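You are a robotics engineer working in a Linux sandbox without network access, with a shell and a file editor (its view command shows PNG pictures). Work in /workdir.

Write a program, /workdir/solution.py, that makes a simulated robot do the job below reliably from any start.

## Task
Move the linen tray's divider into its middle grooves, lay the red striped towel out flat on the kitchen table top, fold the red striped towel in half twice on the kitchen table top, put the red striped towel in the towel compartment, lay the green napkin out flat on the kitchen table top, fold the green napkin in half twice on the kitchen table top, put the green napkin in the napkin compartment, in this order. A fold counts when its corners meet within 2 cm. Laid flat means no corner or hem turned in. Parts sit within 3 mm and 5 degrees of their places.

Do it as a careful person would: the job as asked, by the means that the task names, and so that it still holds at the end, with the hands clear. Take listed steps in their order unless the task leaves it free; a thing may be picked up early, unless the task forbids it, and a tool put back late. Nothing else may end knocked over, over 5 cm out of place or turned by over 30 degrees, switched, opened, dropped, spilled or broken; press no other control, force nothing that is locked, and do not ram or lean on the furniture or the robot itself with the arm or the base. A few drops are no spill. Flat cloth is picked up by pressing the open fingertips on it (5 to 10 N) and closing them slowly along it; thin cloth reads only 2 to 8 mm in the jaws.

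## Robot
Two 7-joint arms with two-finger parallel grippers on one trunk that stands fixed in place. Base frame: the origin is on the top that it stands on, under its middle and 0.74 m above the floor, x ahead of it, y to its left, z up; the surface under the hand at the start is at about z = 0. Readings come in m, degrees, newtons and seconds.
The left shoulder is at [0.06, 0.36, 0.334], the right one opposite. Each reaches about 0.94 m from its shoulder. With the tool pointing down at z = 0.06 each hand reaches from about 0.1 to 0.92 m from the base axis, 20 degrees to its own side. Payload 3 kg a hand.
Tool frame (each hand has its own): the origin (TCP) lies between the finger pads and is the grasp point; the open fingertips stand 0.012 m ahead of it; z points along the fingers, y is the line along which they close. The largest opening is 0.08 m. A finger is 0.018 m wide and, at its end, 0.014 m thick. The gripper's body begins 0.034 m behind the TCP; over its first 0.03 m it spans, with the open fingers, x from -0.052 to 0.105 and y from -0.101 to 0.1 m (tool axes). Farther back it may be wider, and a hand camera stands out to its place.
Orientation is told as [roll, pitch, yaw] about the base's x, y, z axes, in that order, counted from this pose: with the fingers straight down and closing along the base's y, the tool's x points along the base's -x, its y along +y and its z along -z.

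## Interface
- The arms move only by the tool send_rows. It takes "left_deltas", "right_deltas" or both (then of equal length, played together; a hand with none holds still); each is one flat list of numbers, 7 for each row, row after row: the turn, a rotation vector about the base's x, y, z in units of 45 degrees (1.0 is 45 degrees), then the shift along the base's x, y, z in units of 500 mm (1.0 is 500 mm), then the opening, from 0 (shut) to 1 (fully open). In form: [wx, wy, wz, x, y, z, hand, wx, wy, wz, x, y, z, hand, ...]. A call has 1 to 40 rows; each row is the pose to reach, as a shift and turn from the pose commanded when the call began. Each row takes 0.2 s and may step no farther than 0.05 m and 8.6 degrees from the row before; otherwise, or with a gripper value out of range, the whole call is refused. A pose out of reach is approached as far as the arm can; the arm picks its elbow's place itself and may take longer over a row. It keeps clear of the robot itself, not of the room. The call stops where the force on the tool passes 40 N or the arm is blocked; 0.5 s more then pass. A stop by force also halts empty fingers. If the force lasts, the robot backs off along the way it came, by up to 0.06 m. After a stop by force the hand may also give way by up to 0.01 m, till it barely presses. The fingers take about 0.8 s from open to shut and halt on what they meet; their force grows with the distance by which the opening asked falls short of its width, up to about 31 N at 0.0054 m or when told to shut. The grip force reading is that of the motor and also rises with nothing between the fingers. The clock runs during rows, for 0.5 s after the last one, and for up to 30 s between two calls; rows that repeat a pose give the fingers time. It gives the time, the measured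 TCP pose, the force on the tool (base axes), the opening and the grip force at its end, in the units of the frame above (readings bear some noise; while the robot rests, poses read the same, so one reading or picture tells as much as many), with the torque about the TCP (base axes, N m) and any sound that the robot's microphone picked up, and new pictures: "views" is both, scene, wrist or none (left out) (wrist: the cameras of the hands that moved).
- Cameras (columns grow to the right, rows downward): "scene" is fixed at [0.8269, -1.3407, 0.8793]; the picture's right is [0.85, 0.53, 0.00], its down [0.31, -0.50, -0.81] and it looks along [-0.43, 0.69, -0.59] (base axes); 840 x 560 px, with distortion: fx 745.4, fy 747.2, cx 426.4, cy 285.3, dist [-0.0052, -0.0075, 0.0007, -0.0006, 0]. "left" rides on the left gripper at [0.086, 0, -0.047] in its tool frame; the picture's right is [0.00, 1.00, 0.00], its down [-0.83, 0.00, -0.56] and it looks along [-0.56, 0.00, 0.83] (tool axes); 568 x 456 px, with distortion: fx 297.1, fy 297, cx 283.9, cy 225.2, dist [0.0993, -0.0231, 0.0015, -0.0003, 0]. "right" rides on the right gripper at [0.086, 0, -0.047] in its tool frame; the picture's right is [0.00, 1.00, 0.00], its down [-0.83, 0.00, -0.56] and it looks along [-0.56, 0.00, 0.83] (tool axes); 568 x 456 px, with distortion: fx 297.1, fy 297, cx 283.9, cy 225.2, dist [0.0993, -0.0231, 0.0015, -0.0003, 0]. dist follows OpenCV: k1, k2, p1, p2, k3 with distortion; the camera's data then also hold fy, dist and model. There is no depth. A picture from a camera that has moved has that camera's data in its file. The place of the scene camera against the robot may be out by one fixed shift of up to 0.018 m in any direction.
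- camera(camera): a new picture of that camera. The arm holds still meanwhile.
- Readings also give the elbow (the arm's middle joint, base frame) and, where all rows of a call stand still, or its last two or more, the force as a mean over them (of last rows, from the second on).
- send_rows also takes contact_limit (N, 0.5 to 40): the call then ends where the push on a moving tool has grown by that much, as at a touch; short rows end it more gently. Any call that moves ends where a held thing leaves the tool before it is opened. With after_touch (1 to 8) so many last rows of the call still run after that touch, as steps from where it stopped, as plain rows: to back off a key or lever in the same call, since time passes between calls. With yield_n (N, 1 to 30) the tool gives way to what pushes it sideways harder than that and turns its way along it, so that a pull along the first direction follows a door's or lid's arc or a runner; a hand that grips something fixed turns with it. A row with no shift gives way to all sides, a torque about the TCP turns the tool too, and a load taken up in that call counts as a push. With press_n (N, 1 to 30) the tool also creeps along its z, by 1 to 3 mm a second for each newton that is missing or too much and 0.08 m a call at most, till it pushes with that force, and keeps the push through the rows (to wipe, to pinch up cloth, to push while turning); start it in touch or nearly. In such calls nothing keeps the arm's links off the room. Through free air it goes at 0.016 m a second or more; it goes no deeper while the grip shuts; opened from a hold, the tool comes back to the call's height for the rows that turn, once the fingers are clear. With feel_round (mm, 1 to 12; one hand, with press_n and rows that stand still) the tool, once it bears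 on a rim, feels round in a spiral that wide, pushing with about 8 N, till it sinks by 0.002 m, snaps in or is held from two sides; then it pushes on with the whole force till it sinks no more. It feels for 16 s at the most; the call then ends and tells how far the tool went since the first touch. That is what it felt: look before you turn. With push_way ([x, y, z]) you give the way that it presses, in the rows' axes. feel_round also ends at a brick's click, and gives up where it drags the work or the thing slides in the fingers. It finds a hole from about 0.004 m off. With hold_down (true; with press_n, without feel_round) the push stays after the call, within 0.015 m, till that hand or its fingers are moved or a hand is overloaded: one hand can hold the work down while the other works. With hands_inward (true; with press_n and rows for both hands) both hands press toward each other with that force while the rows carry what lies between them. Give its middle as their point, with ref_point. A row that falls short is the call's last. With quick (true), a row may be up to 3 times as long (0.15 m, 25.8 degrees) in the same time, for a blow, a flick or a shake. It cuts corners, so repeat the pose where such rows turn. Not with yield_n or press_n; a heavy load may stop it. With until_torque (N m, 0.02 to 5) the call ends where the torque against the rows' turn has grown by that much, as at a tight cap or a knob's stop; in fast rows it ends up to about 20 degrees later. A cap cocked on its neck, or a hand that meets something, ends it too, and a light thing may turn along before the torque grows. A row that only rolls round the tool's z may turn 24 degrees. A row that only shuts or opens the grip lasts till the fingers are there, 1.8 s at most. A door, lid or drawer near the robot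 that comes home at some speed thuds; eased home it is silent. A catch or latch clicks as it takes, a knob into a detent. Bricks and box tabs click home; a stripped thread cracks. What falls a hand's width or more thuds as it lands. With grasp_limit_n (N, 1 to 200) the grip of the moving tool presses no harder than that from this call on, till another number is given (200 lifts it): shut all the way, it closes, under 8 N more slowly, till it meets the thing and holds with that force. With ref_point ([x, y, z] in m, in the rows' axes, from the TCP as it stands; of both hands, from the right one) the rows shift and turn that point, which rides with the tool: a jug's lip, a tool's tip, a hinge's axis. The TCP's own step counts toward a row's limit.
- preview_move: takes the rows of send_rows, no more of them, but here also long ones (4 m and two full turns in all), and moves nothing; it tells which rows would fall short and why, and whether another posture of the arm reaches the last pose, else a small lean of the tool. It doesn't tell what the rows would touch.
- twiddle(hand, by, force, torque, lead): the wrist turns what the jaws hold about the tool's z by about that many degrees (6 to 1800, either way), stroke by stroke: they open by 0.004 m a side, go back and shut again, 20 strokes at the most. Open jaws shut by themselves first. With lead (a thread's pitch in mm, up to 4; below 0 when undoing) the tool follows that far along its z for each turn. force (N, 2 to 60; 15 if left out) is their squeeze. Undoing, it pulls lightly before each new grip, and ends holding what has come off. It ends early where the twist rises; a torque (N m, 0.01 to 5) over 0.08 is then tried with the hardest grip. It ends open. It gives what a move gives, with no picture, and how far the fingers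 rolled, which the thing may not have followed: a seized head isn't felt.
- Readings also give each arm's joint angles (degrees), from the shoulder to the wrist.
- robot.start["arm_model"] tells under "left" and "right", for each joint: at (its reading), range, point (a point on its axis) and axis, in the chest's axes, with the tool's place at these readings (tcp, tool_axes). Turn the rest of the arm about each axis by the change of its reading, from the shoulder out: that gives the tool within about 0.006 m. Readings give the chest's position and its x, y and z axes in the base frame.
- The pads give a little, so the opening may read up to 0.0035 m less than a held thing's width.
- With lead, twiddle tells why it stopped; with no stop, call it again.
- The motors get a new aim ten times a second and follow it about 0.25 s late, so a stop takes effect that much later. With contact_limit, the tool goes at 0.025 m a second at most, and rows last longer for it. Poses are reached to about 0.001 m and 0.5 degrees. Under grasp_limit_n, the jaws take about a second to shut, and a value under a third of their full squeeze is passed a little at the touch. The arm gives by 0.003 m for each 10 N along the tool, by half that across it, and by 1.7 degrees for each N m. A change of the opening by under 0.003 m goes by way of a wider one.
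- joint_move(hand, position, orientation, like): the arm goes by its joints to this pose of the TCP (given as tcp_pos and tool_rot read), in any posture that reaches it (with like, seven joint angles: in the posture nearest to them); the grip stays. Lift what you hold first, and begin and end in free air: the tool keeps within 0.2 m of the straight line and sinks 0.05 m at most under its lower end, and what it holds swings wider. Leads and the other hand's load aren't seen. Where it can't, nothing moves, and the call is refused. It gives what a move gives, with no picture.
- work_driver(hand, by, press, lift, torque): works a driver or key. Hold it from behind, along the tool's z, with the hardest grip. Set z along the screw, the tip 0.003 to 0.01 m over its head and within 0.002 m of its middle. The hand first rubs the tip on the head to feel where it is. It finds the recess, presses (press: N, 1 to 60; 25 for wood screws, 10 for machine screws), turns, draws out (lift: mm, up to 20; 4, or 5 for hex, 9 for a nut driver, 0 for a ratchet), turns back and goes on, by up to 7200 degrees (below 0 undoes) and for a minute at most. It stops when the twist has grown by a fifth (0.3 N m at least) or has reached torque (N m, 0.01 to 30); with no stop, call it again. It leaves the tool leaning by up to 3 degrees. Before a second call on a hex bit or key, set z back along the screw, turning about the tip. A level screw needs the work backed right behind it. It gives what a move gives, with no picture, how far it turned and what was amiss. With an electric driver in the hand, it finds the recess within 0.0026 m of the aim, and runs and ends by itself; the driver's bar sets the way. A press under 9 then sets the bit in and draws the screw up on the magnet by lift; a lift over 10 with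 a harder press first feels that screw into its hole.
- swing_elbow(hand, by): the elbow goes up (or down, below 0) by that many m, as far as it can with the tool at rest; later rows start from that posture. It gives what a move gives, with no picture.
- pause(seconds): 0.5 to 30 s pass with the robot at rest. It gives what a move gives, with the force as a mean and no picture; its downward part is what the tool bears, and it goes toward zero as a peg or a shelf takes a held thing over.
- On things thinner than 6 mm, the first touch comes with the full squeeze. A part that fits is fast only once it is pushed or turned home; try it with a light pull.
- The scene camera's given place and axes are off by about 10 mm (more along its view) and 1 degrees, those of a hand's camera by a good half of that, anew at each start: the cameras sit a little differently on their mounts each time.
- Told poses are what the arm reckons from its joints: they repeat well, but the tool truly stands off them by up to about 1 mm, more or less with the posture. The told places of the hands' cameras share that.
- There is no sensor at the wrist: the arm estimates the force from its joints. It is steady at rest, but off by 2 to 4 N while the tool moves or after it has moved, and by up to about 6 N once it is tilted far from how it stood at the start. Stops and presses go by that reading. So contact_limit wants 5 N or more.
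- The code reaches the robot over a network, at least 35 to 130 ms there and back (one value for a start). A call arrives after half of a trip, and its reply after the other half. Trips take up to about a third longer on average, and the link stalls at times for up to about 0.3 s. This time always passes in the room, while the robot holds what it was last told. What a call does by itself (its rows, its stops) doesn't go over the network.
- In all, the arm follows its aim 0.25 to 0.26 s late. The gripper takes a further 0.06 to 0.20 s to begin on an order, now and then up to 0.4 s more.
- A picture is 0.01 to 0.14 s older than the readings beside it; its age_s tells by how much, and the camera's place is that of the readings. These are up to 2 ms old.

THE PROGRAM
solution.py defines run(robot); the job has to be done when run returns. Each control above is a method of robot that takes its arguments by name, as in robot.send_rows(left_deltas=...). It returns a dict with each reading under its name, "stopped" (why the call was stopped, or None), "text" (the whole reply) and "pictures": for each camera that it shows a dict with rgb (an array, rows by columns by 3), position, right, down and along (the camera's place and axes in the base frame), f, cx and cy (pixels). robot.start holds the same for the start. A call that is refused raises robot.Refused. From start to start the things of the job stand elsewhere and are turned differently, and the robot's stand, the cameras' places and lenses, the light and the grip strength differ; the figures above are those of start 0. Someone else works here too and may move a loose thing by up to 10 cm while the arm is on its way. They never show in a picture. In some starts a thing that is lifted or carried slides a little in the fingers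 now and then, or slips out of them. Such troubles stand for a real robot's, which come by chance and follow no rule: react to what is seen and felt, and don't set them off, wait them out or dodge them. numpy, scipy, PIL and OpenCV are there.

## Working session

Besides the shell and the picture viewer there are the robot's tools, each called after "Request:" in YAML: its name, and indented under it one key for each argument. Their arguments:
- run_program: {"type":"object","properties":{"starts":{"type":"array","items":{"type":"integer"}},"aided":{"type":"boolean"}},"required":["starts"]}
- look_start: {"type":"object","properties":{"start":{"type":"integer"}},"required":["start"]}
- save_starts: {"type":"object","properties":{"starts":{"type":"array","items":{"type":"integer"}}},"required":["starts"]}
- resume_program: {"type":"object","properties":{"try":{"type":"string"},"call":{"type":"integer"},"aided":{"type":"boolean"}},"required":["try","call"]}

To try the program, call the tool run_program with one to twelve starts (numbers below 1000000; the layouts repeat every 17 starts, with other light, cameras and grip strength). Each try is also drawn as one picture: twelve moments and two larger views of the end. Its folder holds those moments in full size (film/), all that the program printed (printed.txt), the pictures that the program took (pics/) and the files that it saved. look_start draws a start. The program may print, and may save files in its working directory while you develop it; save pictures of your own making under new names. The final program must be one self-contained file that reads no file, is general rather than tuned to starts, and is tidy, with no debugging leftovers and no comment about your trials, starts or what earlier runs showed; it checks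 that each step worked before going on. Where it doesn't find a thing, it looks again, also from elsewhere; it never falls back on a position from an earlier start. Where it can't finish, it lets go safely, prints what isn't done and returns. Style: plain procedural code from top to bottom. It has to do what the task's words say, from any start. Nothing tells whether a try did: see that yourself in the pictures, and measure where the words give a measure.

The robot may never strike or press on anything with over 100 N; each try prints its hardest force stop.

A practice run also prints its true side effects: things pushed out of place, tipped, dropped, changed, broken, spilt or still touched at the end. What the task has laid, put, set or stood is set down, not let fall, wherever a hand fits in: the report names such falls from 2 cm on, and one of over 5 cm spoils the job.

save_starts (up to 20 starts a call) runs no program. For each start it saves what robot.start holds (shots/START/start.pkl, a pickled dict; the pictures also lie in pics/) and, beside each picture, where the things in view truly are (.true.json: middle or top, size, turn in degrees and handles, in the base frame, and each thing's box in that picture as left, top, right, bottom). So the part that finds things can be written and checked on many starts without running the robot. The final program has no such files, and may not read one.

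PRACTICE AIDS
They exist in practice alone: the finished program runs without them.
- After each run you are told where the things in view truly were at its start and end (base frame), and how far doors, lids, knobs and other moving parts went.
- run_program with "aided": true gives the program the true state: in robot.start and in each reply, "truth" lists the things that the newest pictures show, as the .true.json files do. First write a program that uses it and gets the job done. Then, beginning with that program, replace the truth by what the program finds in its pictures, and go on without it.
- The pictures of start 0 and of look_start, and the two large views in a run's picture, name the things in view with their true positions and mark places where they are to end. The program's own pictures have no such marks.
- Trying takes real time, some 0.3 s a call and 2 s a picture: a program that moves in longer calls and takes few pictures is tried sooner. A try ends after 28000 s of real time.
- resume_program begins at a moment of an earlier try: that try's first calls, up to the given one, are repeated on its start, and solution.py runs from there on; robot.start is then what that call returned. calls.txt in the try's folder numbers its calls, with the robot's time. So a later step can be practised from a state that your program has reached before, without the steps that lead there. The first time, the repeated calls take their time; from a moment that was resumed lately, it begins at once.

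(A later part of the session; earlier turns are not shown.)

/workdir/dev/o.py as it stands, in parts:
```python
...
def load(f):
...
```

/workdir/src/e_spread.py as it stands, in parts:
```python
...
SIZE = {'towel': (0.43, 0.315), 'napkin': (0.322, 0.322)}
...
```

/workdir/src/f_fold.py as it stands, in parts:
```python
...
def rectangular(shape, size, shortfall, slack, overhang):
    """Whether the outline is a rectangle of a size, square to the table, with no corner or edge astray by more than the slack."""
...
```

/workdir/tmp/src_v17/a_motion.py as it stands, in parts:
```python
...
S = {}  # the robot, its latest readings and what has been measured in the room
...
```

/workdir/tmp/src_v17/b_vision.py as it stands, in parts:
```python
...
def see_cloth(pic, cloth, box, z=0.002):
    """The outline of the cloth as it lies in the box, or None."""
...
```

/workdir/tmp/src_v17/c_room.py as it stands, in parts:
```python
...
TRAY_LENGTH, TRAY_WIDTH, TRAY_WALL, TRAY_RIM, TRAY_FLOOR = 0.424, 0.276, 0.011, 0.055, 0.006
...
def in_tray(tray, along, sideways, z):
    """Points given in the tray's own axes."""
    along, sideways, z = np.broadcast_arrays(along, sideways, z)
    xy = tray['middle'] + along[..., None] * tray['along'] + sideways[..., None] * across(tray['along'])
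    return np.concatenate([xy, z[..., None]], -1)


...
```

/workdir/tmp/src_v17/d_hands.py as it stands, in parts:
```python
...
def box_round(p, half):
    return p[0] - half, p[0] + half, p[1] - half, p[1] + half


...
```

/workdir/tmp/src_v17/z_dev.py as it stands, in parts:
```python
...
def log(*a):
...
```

```bash
cd /workdir; for d in runs/030_start*; do echo "== $d"; grep -h -E 'TROUBLE|STATE|CLOTH' $d/log.txt | sed -E 's/^\[[0-9]+s ([0-9]+)\.[0-9] c[0-9]+\]/\1/' | cut -c1-60 | awk '{printf "%s | ", $0} END {print ""}' | sed -E 's/STATE //g; s/TROUBLE/!!/g; s/None/N/g' | cut -c1-900; done; for k in 37 39 40 44 48; do echo == $k; grep -h -E 'CARRY|PUT|STOWED|PLOW' runs/030_start$k/log.txt | sed -E 's/^\[[0-9]+s ([0-9]+)\.[0-9] c[0-9]+\]/\1/; s/ q\[[^]]*\]//g' | cut -c1-520 | tail -4; done
```

```text
== runs/030_start34
36 CLOTH towel | 42 N 0 0 0.27 | 157 N 0 0 0.5 | 197 N 0 1 0.8 | 232 N 0 2 0.79 | 246 N 0 2 0.95 | 282 N 0 3 0.8 | 295 N 0 3 0.94 | 336 N 0 4 0.81 | 381 N 0 5 0.97 | 405 0 0 5 1.0 | 454 1 1 0 0.51 | 486 !! the fingers did not get both layers L [0.451, 0. | 494 N 2 0 0.48 | 508 !! out of reach L [0.458, 0.568, 0.419] [0, -27, -9 | 516 N 0 0 0.48 | 657 N 0 0 0.84 | 704 N 0 1 0.78 | 729 !! stopped in row 6 (left hand): the held thing lef | 747 N 0 2 0.23 | 858 N 0 0 0.79 | 
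== runs/030_start35
41 CLOTH napkin | 48 N 0 0 0.18 | 185 N 0 0 0.87 | 228 N 0 1 0.83 | 244 N 0 1 0.94 | 289 N 0 2 0.91 | 303 0 0 2 1.0 | 325 0 0 2 1.0 | 376 1 1 0 0.5 | 421 2 2 0 0.26 | 469 CLOTH towel | 478 N 0 0 0.26 | 595 N 0 0 0.53 | 606 !! out of reach L [0.489, 0.433, 0.064] [0, -9, -14 | 611 N 0 1 0.53 | 729 0 0 0 0.98 | 754 0 0 0 0.98 | 805 1 1 0 0.51 | 
== runs/030_start36
36 CLOTH towel | 43 N 0 0 0.27 | 189 N 0 0 0.88 | 230 N 0 1 0.82 | 244 N 0 1 0.98 | 267 0 0 1 0.99 | 321 N 1 0 0.52 | 448 N 0 0 0.45 | 492 N 0 1 0.65 | 536 N 0 2 0.73 | 566 !! the cloth slipped out L [0.449, 0.584, 0.365] [0 | 583 N 0 3 0.23 | 692 N 0 0 0.48 | 738 N 0 1 0.68 | 775 N 0 2 0.92 | 816 N 0 3 0.98 | 841 N 0 3 0.98 | 
== runs/030_start37
37 CLOTH napkin | 43 N 0 0 0.21 | 198 N 0 0 0.81 | 235 N 0 1 0.84 | 250 0 0 1 0.99 | 271 0 0 1 0.99 | 321 1 1 0 0.49 | 362 2 2 0 0.27 | 407 CLOTH towel | 417 N 0 0 0.3 | 558 N 0 0 0.65 | 598 N 0 1 0.83 | 612 0 0 1 1.0 | 633 0 0 1 1.0 | 685 1 1 0 0.52 | 744 2 2 0 0.26 | 791 2 2 0 0.27 | 824 N 0 0 0.16 | 853 N 0 0 0.15 | 
== runs/030_start38
35 CLOTH napkin | 42 N 0 0 0.17 | 182 N 0 0 0.64 | 216 N 0 1 0.8 | 262 N 0 2 0.79 | 276 0 0 2 0.99 | 300 0 0 2 1.0 | 348 1 1 0 0.49 | 404 N 2 0 0.27 | 545 N 0 0 0.78 | 588 N 0 1 0.84 | 602 0 0 1 0.99 | 624 0 0 1 0.99 | 676 N 0 0 0.5 | 713 N 0 1 0.3 | 857 N 0 0 0.75 | 
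== runs/030_start39
35 CLOTH towel | 43 N 0 0 0.28 | 63 N 0 0 0.28 | 188 N 0 0 0.66 | 238 N 0 1 0.8 | 279 N 0 2 0.69 | 295 N 0 2 0.86 | 329 N 0 3 0.88 | 363 N 0 4 0.81 | 378 0 0 4 1.0 | 400 0 0 4 1.0 | 445 1 1 0 0.54 | 525 N 2 0 0.27 | 644 0 0 0 1.0 | 670 0 0 0 1.0 | 723 1 1 0 0.52 | 795 2 2 0 0.25 | 842 2 2 0 0.28 | 
== runs/030_start40
66 !! the divider is not where it was seen | 86 CLOTH napkin | 92 N 0 0 0.18 | 242 N 0 0 0.89 | 283 N 0 1 0.9 | 297 0 0 1 1.0 | 320 0 0 1 0.99 | 366 1 1 0 0.49 | 410 2 2 0 0.26 | 459 CLOTH towel | 466 N 0 0 0.3 | 571 N 0 0 0.85 | 586 N 0 0 0.86 | 622 N 0 1 0.91 | 636 0 0 1 1.0 | 661 0 0 1 1.0 | 707 1 1 0 0.52 | 761 2 2 0 0.26 | 807 N 2 0 0.27 | 844 N 0 0 0.22 | 
== runs/030_start41
35 CLOTH napkin | 41 N 0 0 0.17 | 178 N 0 0 0.46 | 204 !! a pinch missed L [0.33, 0.315, 0.015] [0, 8, -50 | 211 N 0 1 0.47 | 318 N 0 0 0.96 | 342 N 0 0 0.97 | 367 N 0 0 0.97 | 412 N 0 1 0.84 | 429 N 0 1 0.99 | 456 N 0 1 0.99 | 477 N 0 1 1.0 | 524 N 0 2 0.91 | 540 N 0 2 1.0 | 564 N 0 2 0.99 | 593 0 0 2 1.0 | 648 1 1 0 0.49 | 700 2 2 0 0.26 | 744 CLOTH towel | 755 N 0 0 0.3 | 
== runs/030_start44
36 CLOTH towel | 43 N 0 0 0.3 | 223 N 0 0 0.98 | 245 0 0 0 0.98 | 294 1 1 0 0.51 | 346 2 2 0 0.26 | 397 2 2 0 0.26 | 429 N 0 0 0.23 | 578 N 0 0 0.86 | 614 N 0 1 0.92 | 728 N 0 0 0.76 | 768 N 0 1 0.81 | 784 0 0 1 1.0 | 805 0 0 1 1.0 | 852 1 1 0 0.51 | 
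== runs/030_start46
39 CLOTH napkin | 46 N 0 0 0.16 | 252 N 0 0 0.87 | 293 N 0 1 0.89 | 331 N 0 2 0.8 | 440 N 0 0 0.74 | 476 N 0 1 0.82 | 492 0 0 1 0.98 | 517 0 0 1 0.98 | 573 1 1 0 0.5 | 637 N 2 0 0.26 | 846 N 0 0 0.7 | 
== runs/030_start48
37 CLOTH towel | 46 N 0 0 0.26 | 127 N 0 0 0.52 | 142 !! a pinch missed L [0.503, 0.419, 0.015] [0, -8, - | 150 N 0 1 0.53 | 226 N 0 0 0.43 | 344 0 0 0 0.97 | 367 0 0 0 0.98 | 420 1 1 0 0.52 | 476 2 2 0 0.26 | 519 CLOTH napkin | 526 N 0 0 0.25 | 644 N 0 0 0.4 | 
== runs/030_start50
37 CLOTH napkin | 44 N 0 0 0.18 | 196 N 0 0 0.9 | 240 N 0 1 0.91 | 255 0 0 1 1.0 | 277 0 0 1 1.0 | 334 1 1 0 0.49 | 380 2 2 0 0.27 | 425 CLOTH towel | 435 N 0 0 0.24 | 594 N 0 0 0.99 | 636 N 0 1 0.88 | 673 N 0 2 0.8 | 746 N 0 0 0.53 | 784 N 0 1 0.75 | 799 N 0 1 0.99 | 835 N 0 2 0.97 | 
== 37
768 PLOW 0.0037 0.0067 [[0.581, 0.165, 0.003], [0.585, 0.166, 0.007], [0.583, 0.163, 0.009], [0.573, 0.16, 0.001]]
775 CARRY L [0.584, -0.004, 0.264] [0, -8, -90] F[0, 0, -2] w0.0037 g45 R [0.585, -0.189, 0.263] [0, -8, 89] F[0, 0, 0] w0.0063 g26 [[0.575, -0.2, 0.102], [0.592, -0.198, 0.103], [0.591, -0.2, 0.111], [0.576, -0.204, 0.107]]
780 PUT L [0.4, -0.004, 0.054] [0, -8, -89] F[0, 0, -1] w0.0037 g45 R [0.399, -0.188, 0.054] [0, -8, 89] F[1, 0, 1] w0.0067 g26 [[0.53, -0.208, 0.009], [0.532, -0.205, 0.013], [0.529, -0.206, 0.015], [0.521, -0.212, 0.007]]
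789 STOWED [[[0.529, -0.208, 0.009], [0.531, -0.205, 0.014], [0.528, -0.205, 0.015], [0.52, -0.212, 0.007]], 0.27] {'quad': [[0.3811, -0.2076], [0.5309, -0.2049], [0.5313, 0.01], [0.3834, 0.0104]], 'missing': [0.0028, 0.0011, 0.002, 0.0019], 'stray': 0.0032, 'depth': 0.1489, 'length': 0.2165}
== 39
818 PLOW 0.004 0.0068 [[0.588, 0.171, 0.003], [0.588, 0.172, 0.001], [0.573, 0.165, 0.003], [0.589, 0.171, 0.004]]
826 CARRY L [0.584, -0.005, 0.264] [0, -8, -90] F[-1, -2, 0] w0.004 g33 R [0.583, -0.189, 0.264] [0, -8, 89] F[0, 2, 0] w0.0066 g18 [[0.589, -0.203, 0.108], [0.589, -0.202, 0.106], [0.569, -0.204, 0.111], [0.592, -0.204, 0.112]]
831 PUT L [0.399, -0.005, 0.055] [0, -8, -89] F[0, -1, 0] w0.004 g33 R [0.4, -0.189, 0.054] [0, -8, 89] F[-1, 0, 2] w0.0066 g19 [[0.529, -0.205, 0.01], [0.529, -0.206, 0.008], [0.52, -0.209, 0.007], [0.529, -0.203, 0.012]]
840 STOWED [[[0.529, -0.205, 0.01], [0.528, -0.206, 0.008], [0.52, -0.209, 0.007], [0.529, -0.204, 0.012]], 0.28] {'quad': [[0.3687, -0.2114], [0.5209, -0.2049], [0.5195, 0.0099], [0.3693, 0.0069]], 'missing': [0.0018, 0.0006, 0.0028, 0.0008], 'stray': 0.0072, 'depth': 0.1513, 'length': 0.2166}
== 40
784 PLOW 0.0026 0.007 [[0.591, 0.174, 0.003], [0.591, 0.18, 0.001], [0.578, 0.17, 0.001], [0.591, 0.176, 0.004]]
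791 CARRY L [0.693, -0.007, 0.265] [0, -9, -89] F[0, 1, -2] w0.0023 g31 R [0.694, -0.189, 0.262] [0, -8, 90] F[-1, 1, -1] w0.0065 g19 [[0.694, -0.203, 0.108], [0.69, -0.202, 0.107], [0.682, -0.206, 0.11], [0.702, -0.198, 0.112]]
795 PUT L [0.509, -0.006, 0.055] [0, -8, -89] F[0, 1, 0] w0.0023 g32 R [0.509, -0.188, 0.055] [0, -9, 89] F[2, 0, 0] w0.0065 g19 [[0.637, -0.208, 0.009], [0.635, -0.209, 0.007], [0.631, -0.214, 0.007], [0.638, -0.204, 0.01]]
804 STOWED [[[0.638, -0.208, 0.009], [0.635, -0.209, 0.007], [0.631, -0.214, 0.007], [0.638, -0.204, 0.01]], 0.27] {'quad': [[0.4806, -0.2074], [0.6345, -0.2071], [0.6359, 0.0108], [0.4892, 0.006]], 'missing': [0.0027, 0.0021, 0.0032, 0.0127], 'stray': 0.0097, 'depth': 0.1504, 'length': 0.2157}
== 44
373 PLOW 0.0039 0.0063 [[0.587, 0.166, 0.005], [0.586, 0.167, 0.004], [0.572, 0.16, 0.001], [0.587, 0.166, 0.009]]
380 CARRY L [0.585, -0.007, 0.265] [0, -8, -89] F[0, -2, 0] w0.0039 g42 R [0.586, -0.191, 0.263] [0, -8, 89] F[1, 1, -1] w0.0063 g25 [[0.592, -0.201, 0.105], [0.591, -0.2, 0.103], [0.567, -0.205, 0.11], [0.6, -0.2, 0.11]]
385 PUT L [0.402, -0.007, 0.054] [0, -8, -90] F[0, -2, 0] w0.0039 g42 R [0.402, -0.19, 0.055] [0, -8, 90] F[0, 0, 0] w0.0063 g24 [[0.532, -0.206, 0.013], [0.532, -0.206, 0.011], [0.523, -0.212, 0.007], [0.533, -0.205, 0.017]]
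394 STOWED [[[0.531, -0.206, 0.012], [0.531, -0.206, 0.011], [0.522, -0.212, 0.007], [0.531, -0.205, 0.017]], 0.26] {'quad': [[0.3736, -0.2071], [0.5263, -0.2107], [0.5246, 0.0087], [0.375, 0.0079]], 'missing': [0.0014, 0.0039, 0.0011, 0.0008], 'stray': 0.0076, 'depth': 0.1512, 'length': 0.2172}
== 48
499 PLOW 0.0053 0.006 [[0.586, 0.169, 0.005], [0.585, 0.169, 0.001], [0.572, 0.16, 0.001], [0.587, 0.167, 0.009]]
506 CARRY L [0.585, -0.006, 0.265] [0, -8, -90] F[1, 1, 1] w0.0041 g32 R [0.585, -0.19, 0.262] [0, -8, 90] F[0, 0, -1] w0.0058 g32 [[0.59, -0.198, 0.102], [0.583, -0.202, 0.103], [0.573, -0.206, 0.106], [0.602, -0.201, 0.109]]
511 PUT L [0.401, -0.006, 0.054] [0, -8, -89] F[0, 0, 1] w0.0041 g32 R [0.401, -0.189, 0.054] [0, -8, 89] F[1, 0, 0] w0.0058 g32 [[0.531, -0.205, 0.015], [0.529, -0.211, 0.008], [0.522, -0.215, 0.007], [0.531, -0.208, 0.016]]
519 STOWED [[[0.531, -0.205, 0.015], [0.529, -0.21, 0.008], [0.522, -0.215, 0.007], [0.531, -0.208, 0.016]], 0.26] {'quad': [[0.3751, -0.2093], [0.5248, -0.2094], [0.5244, 0.0082], [0.3734, 0.0068]], 'missing': [0.0007, 0.0013, 0.0016, 0.0022], 'stray': 0.0077, 'depth': 0.1503, 'length': 0.2169}
```

```bash
cd /workdir; sed -E 's/^\[[0-9]+s ([0-9]+\.[0-9]) (c[0-9]+)\]/\1 \2/; s/ q\[[^]]*\]//g' runs/030_start40/log.txt | cut -c1-260 | awk '$1<90' ; ls runs/030_start40/ | head -30; cd dev; python3 - <<'EOF'
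from o import *
for k in (37,39,40,44,48):
    f=sorted(glob.glob(f'/workdir/runs/030_start{k}/s*tray.pkl'))[-1]; d=load(f)
    middle = in_tray(S['tray'], 0.103, 0.0, 0.0); sh=see_cloth(d['pic'],'towel',box_round(middle,0.15),TRAY_FLOOR+0.005)
    print(k,f[-22:],sh['cut'],S['tray'],S['table'],rectangular({**sh,'cut':False},np.array(SIZE['towel'])/2,0.025,0.03,0))
EOF
```

```text
0.0 c0 lane 40
12.5 c9 mount [0.4302, 0.123, 0.2291] [0.002, 0.0005, -0.0018] [165, 217, 98] 0.0426
12.5 c9 mount [-0.2318, -0.0782, 0.0251] [-0.001, 0.0079, 0.0065] [166, 156, 98] 0.08
17.3 c11 table {'front': 0.608, 'left': 0.536, 'right': -0.899} {'left': [30.9222, 0.6754], 'right': [31.6447, 0.6266]}
19.5 c13 tray 0.6405 -0.0257 [0.3549, -0.097]
19.5 c13 divider [-0.113, -0.108] 12.5639
19.5 c13 groove -0.0002 0.9249
19.5 c13 groove -0.0004 0.2344
19.5 c13 divider [-0.113, -0.108] 12.4537
22.2 c15 divider edge -0.1104 8.9475
25.3 c17 div grip L [0.244, -0.098, 0.059] [0, 0, -90] F[0, 0, 0] w0.0058 g34 [-0.1, -0.2, -90.0] -90.0
29.7 c20    !! stopped in row 3 (left hand): the force on the tool changed by as much as was asked; the commanded pose now li [] L [0.355, -0.098, 0.119] [0, 0, -90] F[-4, 1, 0] w0.0052 g34
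29.7 c20 lowered 0.1001 L [0.355, -0.098, 0.119] [0, 0, -90] F[-4, 1, 0] w0.0052 g34
29.7 c20 SEAT 0 0 0 no
34.8 c22    !! stopped in row 3 (left hand): the force on the tool changed by as much as was asked; the commanded pose now li [] L [0.388, 0.236, 0.084] [0, 0, -90] F[0, 0, 2] w0.005 g34
34.8 c22 lowered 0.0341 L [0.388, 0.236, 0.084] [0, 0, -90] F[0, 0, 2] w0.005 g34
42.3 c26    !! stopped in row 5 (left hand): the force on the tool changed by as much as was asked; the commanded pose now li [] L [0.356, -0.098, 0.142] [0, 0, -89] F[0, 1, 0] w0.005 g34
42.3 c26 lowered 0.1314 L [0.356, -0.098, 0.142] [0, 0, -89] F[0, 1, 0] w0.005 g34
42.3 c26 SEAT 1 0 0 no
48.9 c28    !! stopped in row 10 (left hand): the force on the tool changed by as much as was asked; the commanded pose now l [] L [0.389, 0.236, 0.087] [0, 0, -89] F[0, 0, 1] w0.005 g34
48.9 c28 lowered 0.0654 L [0.389, 0.236, 0.087] [0, 0, -89] F[0, 0, 1] w0.005 g34
56.9 c32 lowered 0.1338 L [0.354, -0.098, 0.134] [0, 0, -90] F[0, 0, 0] w0.005 g34
59.1 c33 lowered 0.0918 L [0.352, -0.098, 0.093] [0, 0, -90] F[-3, 0, 6] w0.005 g34
59.1 c33 SEAT -1 0 0 yes
63.2 c37 tray 0.5309 0.0503 [0.4632, -0.0963]
63.2 c37 divider [0.19, 0.211] 35.6038
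63.2 c37 groove -0.0008 0.6961
63.2 c37 groove 0.0012 0.4244
63.2 c37 divider [0.19, 0.211] 35.6023
66.9 c39 divider edge 0.215 1.0113
66.9 c39 TROUBLE the divider is not where it was seen
69.5 c42 tray 0.5982 -0.2346 [0.4619, -0.0974]
69.5 c42 divider [-0.114, -0.108] 13.4196
69.5 c42 groove -0.0004 0.6602
69.5 c42 groove -0.0005 0.273
69.5 c42 divider [-0.114, -0.108] 13.5219
72.2 c44 divider edge -0.11 8.4959
75.2 c46 div grip L [0.351, -0.098, 0.059] [0, 0, -90] F[0, 0, 0] w0.0058 g34 [-0.2, -0.2, -90.1] -90.0
80.7 c49 lowered 0.1002 L [0.461, -0.099, 0.1] [0, 0, -90] F[0, 0, 0] w0.0058 g34
82.9 c50 lowered 0.0582 L [0.461, -0.098, 0.059] [0, 0, -90] F[0, 0, 1] w0.0058 g34
82.9 c50 SEAT 0 0 0 yes
86.7 c54 tray 0.643 -0.1778 [0.4618, -0.097]
86.7 c54 divider [-0.001, 0.002] 11.3056
86.7 c54 label -1 153 25 0.0498 0.808
86.7 c54 label 1 154 27 0.808 0.1129
86.7 c54 CLOTH napkin
calls.txt
film
film.png
log.txt
pics
printed.txt
s001_left_cal.pkl
s002_right_cal.pkl
s003_left_cal.pkl
s004_right_cal.pkl
s005_left_cal.pkl
s006_right_cal.pkl
s007_right_edge.pkl
s008_left_tray.pkl
s009_left_div.pkl
s010_left_tray.pkl
s011_left_div.pkl
s012_left_tray.pkl
s013_left_div.pkl
s014_left_tray.pkl
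s015_right_find.pkl
s016_right_hover.pkl
s017_left_rough.pkl
s018_left_trail.pkl
s019_left_hover.pkl
s020_right_rough.pkl
s021_right_trail.pkl
s022_right_hover.pkl
s023_right_diag.pkl
s024_right_hover.pkl
37 t37/s091_left_tray.pkl True {'middle': array([ 0.35267848, -0.09595796]), 'along': array([1., 0.])} {'front': np.float64(0.606), 'left': np.float64(0.537), 'right': np.float64(-0.898)} True
39 t39/s090_left_tray.pkl True {'middle': array([ 0.35194434, -0.09684624]), 'along': array([1., 0.])} {'front': np.float64(0.606), 'left': np.float64(0.534), 'right': np.float64(-0.9)} True
40 t40/s093_left_tray.pkl True {'middle': array([ 0.46213146, -0.09700698]), 'along': array([1., 0.])} {'front': np.float64(0.608), 'left': np.float64(0.536), 'right': np.float64(-0.899)} False
44 t44/s046_left_tray.pkl True {'middle': array([ 0.35406819, -0.09850634]), 'along': array([1., 0.])} {'front': np.float64(0.607), 'left': np.float64(0.534), 'right': np.float64(-0.899)} True
48 t48/s055_left_tray.pkl False {'middle': array([ 0.35382485, -0.0976318 ]), 'along': array([1., 0.])} {'front': np.float64(0.607), 'left': np.float64(0.533), 'right': np.float64(-0.899)} True
```

```bash
cd /workdir; ls runs/030_start40/film; sed -n 15,36p runs/030_start40/calls.txt | cut -c1-200; cd dev; python3 o.py raw 3 568 ../runs/030_start40/s008_left_tray.pkl ../runs/030_start40/s009_left_div.pkl ../runs/030_start40/s010_left_tray.pkl ../runs/030_start40/s011_left_div.pkl ../runs/030_start40/s012_left_tray.pkl ../runs/030_start44/s046_left_tray.pkl; python3 - <<'EOF'
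from o import *
for n in ('s008_left_tray','s009_left_div','s010_left_tray','s011_left_div','s012_left_tray'):
    d=load(f'/workdir/runs/030_start40/{n}.pkl'); print(n,[(t['name'],t.get('centre'),t.get('yaw'),t.get('tilt')) for t in d['truth'] if 'tray' in t['name']])
EOF
```

```text
00_0s.png
01_25s.png
02_67s.png
03_92s.png
04_145s.png
05_189s.png
06_277s.png
07_348s.png
08_490s.png
09_607s.png
10_796s.png
11_876s.png
15 22.3 s camera
16 24.0 s send_rows
17 25.3 s send_rows
18 26.6 s send_rows
19 28.6 s send_rows
20 29.7 s send_rows
21 33.6 s send_rows
22 34.8 s send_rows
23 35.9 s send_rows
24 36.6 s send_rows
25 40.8 s send_rows
26 42.3 s send_rows
27 46.3 s send_rows
28 48.9 s send_rows
29 50.0 s send_rows
30 50.8 s send_rows
31 54.9 s send_rows
32 56.9 s send_rows
33 59.1 s send_rows
34 60.9 s send_rows
35 61.8 s send_rows
36 63.2 s send_rows
s008_left_tray [('tray divider', [0.243, -0.097, 0.045], 90.0, 0), ('linen tray', [0.353, -0.097, 0.028], 90.0, 0)]
s009_left_div [('tray divider', [0.243, -0.097, 0.045], 90.0, 0), ('linen tray', [0.353, -0.097, 0.028], 90.0, 0)]
s010_left_tray [('tray divider', [0.35, -0.097, 0.045], 90.0, 0), ('linen tray', [0.461, -0.098, 0.028], 90.0, 0)]
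s011_left_div [('tray divider', [0.35, -0.097, 0.045], 90.0, 0), ('linen tray', [0.461, -0.098, 0.028], 90.0, 0)]
s012_left_tray [('tray divider', [0.35, -0.097, 0.045], 90.0, 0), ('linen tray', [0.461, -0.098, 0.028], 90.0, 0)]
```

View /workdir/tmp/m.jpg

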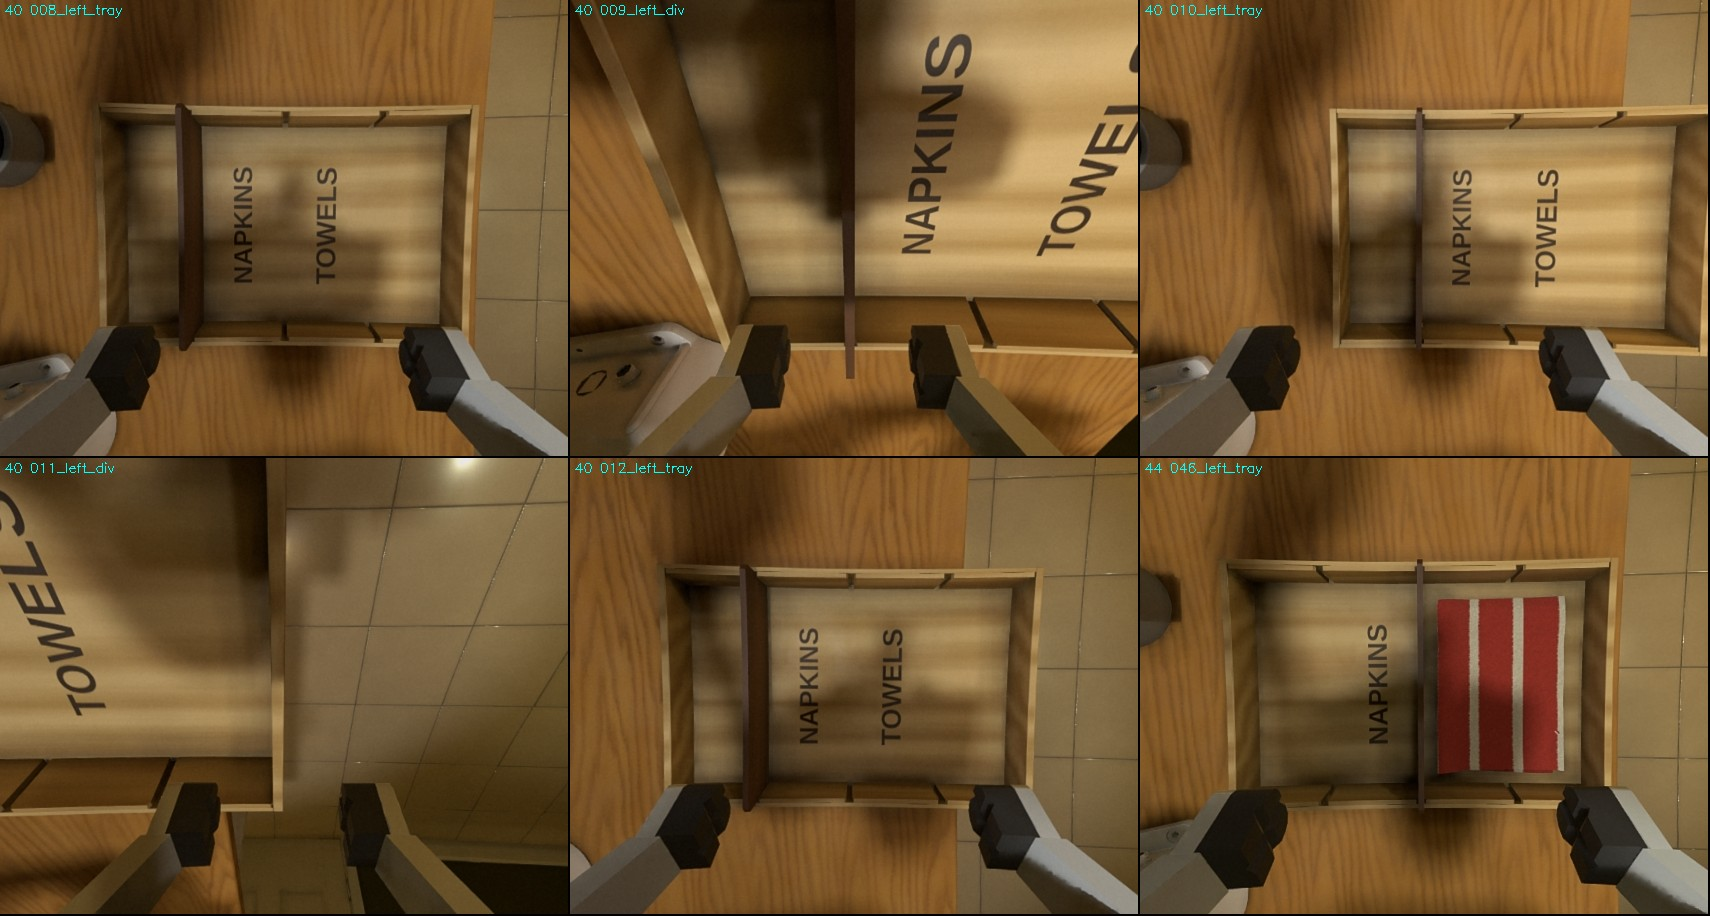

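```bash
cd /workdir; for k in 34 36 38 39 46; do echo == $k; grep -h -E 'FOLD|ZIP|TWO|REGRIP|STATE [012] |CURL' runs/030_start$k/log.txt | sed -E 's/^\[[0-9]+s ([0-9]+)\.[0-9] c[0-9]+\]/\1/; s/ q\[[^]]*\]//g; s/\[[-0-9]+, [-0-9]+, [-0-9]+\] F\[[^]]*\]//g; s/0\.([0-9])/.\1/g' | cut -c1-230 | head -16; done
```

```text
== 34
405 STATE 0 0 5 1.0
408 CURL [.0252, .0108, .0052, .0008] [[.264, .479, .005], [.579, .491, .001], [.595, .058, .006], [.284, .046, .001]]
428 REGRIP slide L [.576, .274, .021]  w.0025 g29
432 REGRIP slide R [.294, .26, .019]  w.0025 g29
437 FOLD hung .0035 L [.584, .078, .24]  w.0025 g29 R [.303, .079, .24]  w.0025 g28 [[.285, .108, .028], [.591, .075, .021], [.596, .055, .026], [.291, .055, .023]]
442 FOLD laid L [.585, .374, .02]  w.0025 g29 R [.303, .374, .02]  w.0025 g29 [[.277, .181, .001], [.595, .177, .002], [.597, .174, .008], [.284, .174, .005]]
454 STATE 1 1 0 .51
== 36
267 STATE 0 0 1 .99
269 CURL [.0169, .0082, .0084, .0075] [[.289, .523, .001], [.589, .537, .001], [.586, .106, .009], [.274, .112, .009]]
294 REGRIP slide L [.577, .316, .02]  w.0024 g37
299 REGRIP slide R [.295, .317, .023]  w.0026 g26
304 FOLD hung .004 L [.586, .075, .24]  w.0024 g37 R [.304, .074, .238]  w.0026 g26 [[.308, .097, .037], [.592, .06, .026], [.579, .07, .037], [.276, .058, .053]]
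310 FOLD laid L [.585, .37, .02]  w.0024 g37 R [.304, .371, .023]  w.0029 g26 [[.302, .192, .017], [.595, .173, .007], [.572, .184, .011], [.267, .208, .002]]
== 38
276 STATE 0 0 2 .99
300 STATE 0 0 2 1.0
303 CURL [.0035, .0071, .0099, .0058] [[.601, .478, .001], [.28, .476, .001], [.276, .156, .001], [.596, .16, .002]]
322 REGRIP slide L [.584, .313, .019]  w.0019 g38
326 REGRIP slide R [.292, .313, .019]  w.0019 g38
331 FOLD hung .0045 L [.585, .074, .186]  w.0019 g38 R [.293, .073, .186]  w.0019 g38 [[.599, .072, .023], [.28, .077, .031], [.276, .065, .022], [.59, .08, .023]]
336 FOLD laid L [.585, .315, .02]  w.0019 g38 R [.293, .315, .02]  w.0019 g38 [[.604, .172, .005], [.28, .176, .006], [.277, .168, .008], [.597, .172, .006]]
348 STATE 1 1 0 .49
372 ZIP .0122 [[.596, .18, .007], [.293, .186, .004], [.291, .179, .004], [.576, .171, .004]]
375 TWO .0107 .0022 [[.595, .176, .008], [.292, .18, .004], [.29, .173, .004], [.574, .164, .004]]
385 ZIP .0081 [[.589, .173, .008], [.302, .181, .008], [.315, .162, .001], [.567, .163, .004]]
387 TWO .003 .0022 [[.589, .173, .008], [.302, .181, .008], [.315, .162, .001], [.567, .163, .004]]
392 FOLD hung 0 L [.645, .298, .191]  w.0022 g38 R [.645, .163, .192]  w.003 g25 [[.66, .146, .034], [.631, .159, .032], [.632, .132, .05], [.652, .138, .054]]
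396 FOLD laid L [.452, .313, .03]  w.0022 g38 R [.452, .178, .03]  w.003 g26 [[.587, .157, .006], [.585, .165, .001], [.563, .142, .001], [.57, .152, .006]]
602 STATE 0 0 1 .99
624 STATE 0 0 1 .99
== 39
378 STATE 0 0 4 1.0
400 STATE 0 0 4 1.0
402 CURL [.0176, .0152, .0041, .0038] [[.594, .515, .007], [.284, .51, .005], [.284, .086, .001], [.601, .088, .001]]
420 REGRIP slide L [.582, .298, .021]  w.0024 g33
424 REGRIP slide R [.298, .294, .019]  w.0024 g33
429 FOLD hung .003 L [.584, .075, .24]  w.0024 g33 R [.3, .075, .24]  w.0024 g33 [[.595, .085, .023], [.293, .099, .027], [.285, .055, .029], [.593, .078, .022]]
435 FOLD laid L [.583, .372, .02]  w.0024 g34 R [.3, .372, .021]  w.0024 g34 [[.602, .178, .001], [.288, .174, .001], [.284, .174, .003], [.6, .174, .004]]
445 STATE 1 1 0 .54
490 ZIP .0066 [[.605, .194, .001], [.292, .196, .001], [.297, .2, .006], [.596, .192, .003]]
494 TWO .0024 .004 [[.604, .191, .001], [.292, .195, .001], [.31, .185, .004], [.587, .18, .003]]
503 ZIP .0077 [[.591, .189, .001], [.304, .192, .001], [.318, .19, .006], [.576, .184, .003]]
507 TWO .0042 .004 [[.585, .179, .001], [.311, .179, .001], [.33, .169, .004], [.567, .168, .002]]
512 FOLD hung 0 L [.644, .36, .188]  w.004 g28 R [.644, .166, .186]  w.0042 g30 [[.647, .151, .037], [.646, .154, .035], [.629, .141, .058], [.654, .14, .057]]
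516 FOLD laid L [.451, .375, .03]  w.004 g27 R [.452, .181, .032]  w.0042 g29 [[.579, .164, .003], [.579, .165, .001], [.55, .149, .001], [.565, .155, .006]]
644 STATE 0 0 0 1.0
670 STATE 0 0 0 1.0
== 46
492 STATE 0 0 1 .98
517 STATE 0 0 1 .98
519 CURL [.0005, .0148, .0103, .0006] [[.273, .475, .001], [.592, .469, .001], [.593, .15, .006], [.275, .159, .007]]
544 REGRIP slide L [.578, .306, .019]  w.0019 g32
549 REGRIP slide R [.29, .312, .019]  w.0019 g32
554 FOLD hung .002 L [.581, .074, .186]  w.0019 g32 R [.294, .074, .186]  w.0019 g31 [[.273, .084, .025], [.593, .079, .022], [.6, .076, .02], [.285, .059, .023]]
559 FOLD laid L [.582, .316, .021]  w.0019 g32 R [.293, .316, .02]  w.0019 g32 [[.275, .174, .007], [.597, .174, .006], [.602, .171, .008], [.282, .17, .009]]
573 STATE 1 1 0 .5
600 ZIP .0127 [[.289, .182, .007], [.586, .177, .006], [.588, .176, .008], [.306, .172, .009]]
602 TWO .0111 .0025 [[.288, .178, .007], [.584, .168, .006], [.585, .167, .007], [.305, .168, .009]]
613 ZIP .0076 [[.295, .177, .007], [.574, .168, .008], [.565, .159, .008], [.313, .167, .009]]
615 TWO .0029 .0025 [[.295, .177, .007], [.574, .168, .008], [.565, .158, .008], [.312, .167, .008]]
621 FOLD hung 0 L [.643, .299, .191]  w.0025 g32 R [.643, .165, .191]  w.0029 g25 [[.636, .146, .031], [.65, .152, .031], [.659, .135, .05], [.625, .137, .052]]
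625 FOLD laid L [.45, .313, .03]  w.0025 g32 R [.45, .179, .03]  w.0029 g25 [[.579, .157, .001], [.585, .165, .009], [.568, .149, .012], [.561, .147, .001]]
```

```bash
cd /workdir; sed -E 's/^\[[0-9]+s ([0-9]+)\.[0-9] c[0-9]+\]/\1/; s/ q\[[^]]*\]//g; s/0\.([0-9])/.\1/g' runs/030_start34/log.txt | awk '$1>453 && $1<510' | cut -c1-250; cat > dev/z6.py <<'EOF'
import re,glob,sys,numpy as np
for d in sorted(glob.glob('/workdir/runs/0[23][0678]_start*/log.txt')):
    if '/020' in d: continue
    on=False
    for l in open(d):
        if 'CLOTH' in l: cloth=l.split()[-1][:3]
        if re.search(r'STATE 1 1',l): on=True; out=[l.split()[1]]; continue
        if on:
            m=re.search(r'PINCH (\w+) L \[(.*?)\].* w(\S+)',l)
            if m: out.append(f"P{float(m.group(3))*1000:.1f}@{eval(m.group(2))[2]*1000:.0f}")
            m=re.search(r'ZIP (\S+)',l)
            if m: out.append(f"Z{float(m.group(1))*1000:.1f}")
            m=re.search(r'TWO (\S+)',l)
            if m: out.append(f"T{float(m.group(1))*1000:.1f}")
            m=re.search(r'FOLD laid.*(\[\[.*\]\])',l)
            if m:
                c=np.array(eval(m.group(1))); out.append(f"gap{max(np.linalg.norm(a-b) for a in c for b in c)*1000:.0f}")
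            m=re.search(r'STATE (\S+)',l)
            if m: print(d[15:-8].replace('start',''),cloth,*out,m.group(1)); on=False
EOF
python3 dev/z6.py | sort -k2,2 -s
```

```text
454 elbow [-8.1, -17.5, 35.5, 142.2, 13.1, 52.9, -71.5] R [.45, -.15, .281] [0, 0, 89] F[-1, -1, 1] w.0773 g0
454 RECT [[.2804, .1753], [.6005, .175], [.6019, .3918], [.2854, .3934]] [.003, .0033, .0008, .0011] .007 .2174 .3183 .0699 [[[.277, .181, .001], [.595, .177, .002], [.597, .174, .008], [.284, .174, .005]], .51]
454 STATE 1 1 0 .51
458 still there .747 .0
458 still there .7659 .0
471 PINCH MISS L [.452, .385, .015] [0, -15, -90] F[0, 2, 8] w.0 g12
485 PINCH MISS L [.452, .388, .015] [0, -15, -91] F[0, -1, 14] w.0 g13
486 TROUBLE the fingers did not get both layers L [.451, .388, .023] [0, -16, -90] F[0, 0, 0] w.0 g13 R [.448, .193, .035] [0, -8, 89] F[-2, -1, 1] w.0503 g0 
494 RECT [[.2788, .1903], [.6026, .1855], [.5856, .3991], [.3039, .4032]] [.0085, .0105, .0013, .0009] .0141 .2144 .3028 .0651 [[[.278, .2, .001], [.596, .193, .002], [.598, .194, .008], [.285, .196, .005]], .48]
494 STATE None 2 0 .48
494   hem [[.2799, .2012], [.5973, .1945]] .7384 11.717 .8656 .3846 1.0
494 HEM inf None
494 edge spot .2766 hem right [.3441, .3909, .014] 264.2238 -95.7762 .02
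504 elbow [131.0, -43.6, -82.8, 13.1, -48.2, 66.2, -189.0] R [.438, -.034, .26] [0, 0, -95] F[0, -1, 0] w.0503 g0
506    !! out of reach ['right hand out of reach, approached as far as the arm can: row 5 (row 5: joint 1 at its end (1 is at the shoulder); short by .031 m and 1.0 degrees)'] R [.422, .131, .2] [2, 6, -95] F[-1, 0, 1] w.0503 g0
507 elbow [163.7, -72.4, -91.5, 112.4, -77.3, 76.4, -169.0] R [.422, .131, .2] [2, 6, -95] F[0, -1, 1] w.0503 g0
508    !! out of reach ['right hand out of reach, approached as far as the arm can: row 2 (row 2: joint 1 at its end (1 is at the shoulder); short by .03 m and 1.0 degrees)'] R [.422, .131, .199] [1, 5, -95] F[0, -1, 0] w.0503 g0
508 TROUBLE out of reach L [.458, .568, .419] [0, -27, -90] F[0, -1, 0] w.08 g0 R [.422, .131, .199] [1, 5, -95] F[0, -1, 0] w.0503 g0 
509 elbow [163.8, -74.7, -9.4, 112.0, -78.8, 78.7, -168.8] R [.422, .131, .199] [1, 5, -95] F[0, -1, 1] w.0503 g0
26_11 nap 295.1 P3.1@16 Z8.5 T3.4 gap11 2
26_5 nap 520.1 P2.6@16 Z6.8 T2.9 gap14 2
26_9 nap 547.6 P2.6@16 Z7.2 T1.9 None
27_1 nap 401.4 P2.3@16 Z7.4 T2.1 gap75 None
27_10 nap 661.9 P2.6@17 Z7.6 T3.4 gap11 2
27_13 nap 261.8 P2.6@16 Z6.8 T3.3 gap12 2
27_15 nap 342.5 P2.7@16 Z7.6 T4.0 gap14 2
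27_16 nap 482.0 P0.0@16 1
27_3 nap 305.2 P2.5@17 Z7.3 T3.1 gap17 2
27_7 nap 643.5 P2.3@16 Z7.6 T3.4 gap30 2
28_18 nap 405.1 P2.7@16 Z10.9 T2.7 gap52 None
28_19 nap 318.4 P2.6@16 Z7.3 T3.5 gap14 2
28_20 nap 555.5 P1.9@16 Z8.4 T2.2 Z6.8 T2.8 gap26 None
28_21 nap 344.6 P2.7@16 Z8.2 T3.4 gap13 2
28_22 nap 436.1 P2.4@15 Z8.0 T3.2 gap11 2
28_25 nap 378.2 P2.8@16 Z6.8 T3.4 gap13 2
28_28 nap 487.4 P2.4@16 Z7.5 T3.0 gap13 2
28_31 nap 343.9 P2.5@15 Z8.4 T3.8 gap11 2
28_32 nap 620.9 P2.7@16 Z7.0 T3.5 gap11 2
28_33 nap 330.3 P2.8@16 Z8.7 T3.7 gap17 2
30_35 nap 376.1 P2.3@16 Z7.3 T3.2 gap14 2
30_37 nap 321.7 P2.2@16 Z7.8 T3.3 gap18 2
30_38 nap 348.3 P2.2@16 Z12.2 T10.7 Z8.1 T3.0 gap32 None
30_40 nap 366.8 P2.8@17 Z8.4 T3.8 gap13 2
30_41 nap 648.1 P3.2@15 Z8.4 T3.8 gap29 2
30_46 nap 573.8 P2.5@15 Z12.7 T11.1 Z7.6 T2.9 gap31 None
30_50 nap 334.8 P2.7@16 Z7.6 T4.0 gap15 2
26_0 tow 321.8 P4.0@16 Z8.3 T5.3 gap15 2
26_10 tow 223.3 P5.0@16 Z7.6 T4.8 gap18 2
26_2 tow 406.8 P3.6@16 Z7.9 T5.0 gap20 2
26_4 tow 276.8 P4.3@16 Z7.4 T5.1 gap13 2
26_6 tow 307.6 P3.6@16 Z8.1 T5.3 gap13 2
27_0 tow 390.9 P3.7@16 Z7.6 T5.3 gap14 2
27_10 tow 266.6 P3.6@16 Z6.8 T4.8 gap14 2
27_6 tow 432.0 P2.2@16 Z7.3 T5.3 gap21 None
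30_34 tow 454.2 P0.0@15 P0.0@15 None
30_37 tow 685.6 P0.0@15 P3.3@15 Z6.7 T4.4 gap17 2
30_39 tow 445.4 P2.2@16 P4.2@16 Z6.6 T2.4 Z7.7 T4.2 gap33 None
30_39 tow 723.3 P2.2@16 P3.3@16 Z7.7 T5.1 gap17 2
30_40 tow 707.4 P2.3@16 P2.4@16 Z7.3 T4.7 gap16 2
30_44 tow 294.5 P2.0@16 P3.5@16 Z6.7 T4.7 gap18 2
30_48 tow 420.5 P2.0@16 P3.4@16 Z7.8 T5.3 gap18 2
```

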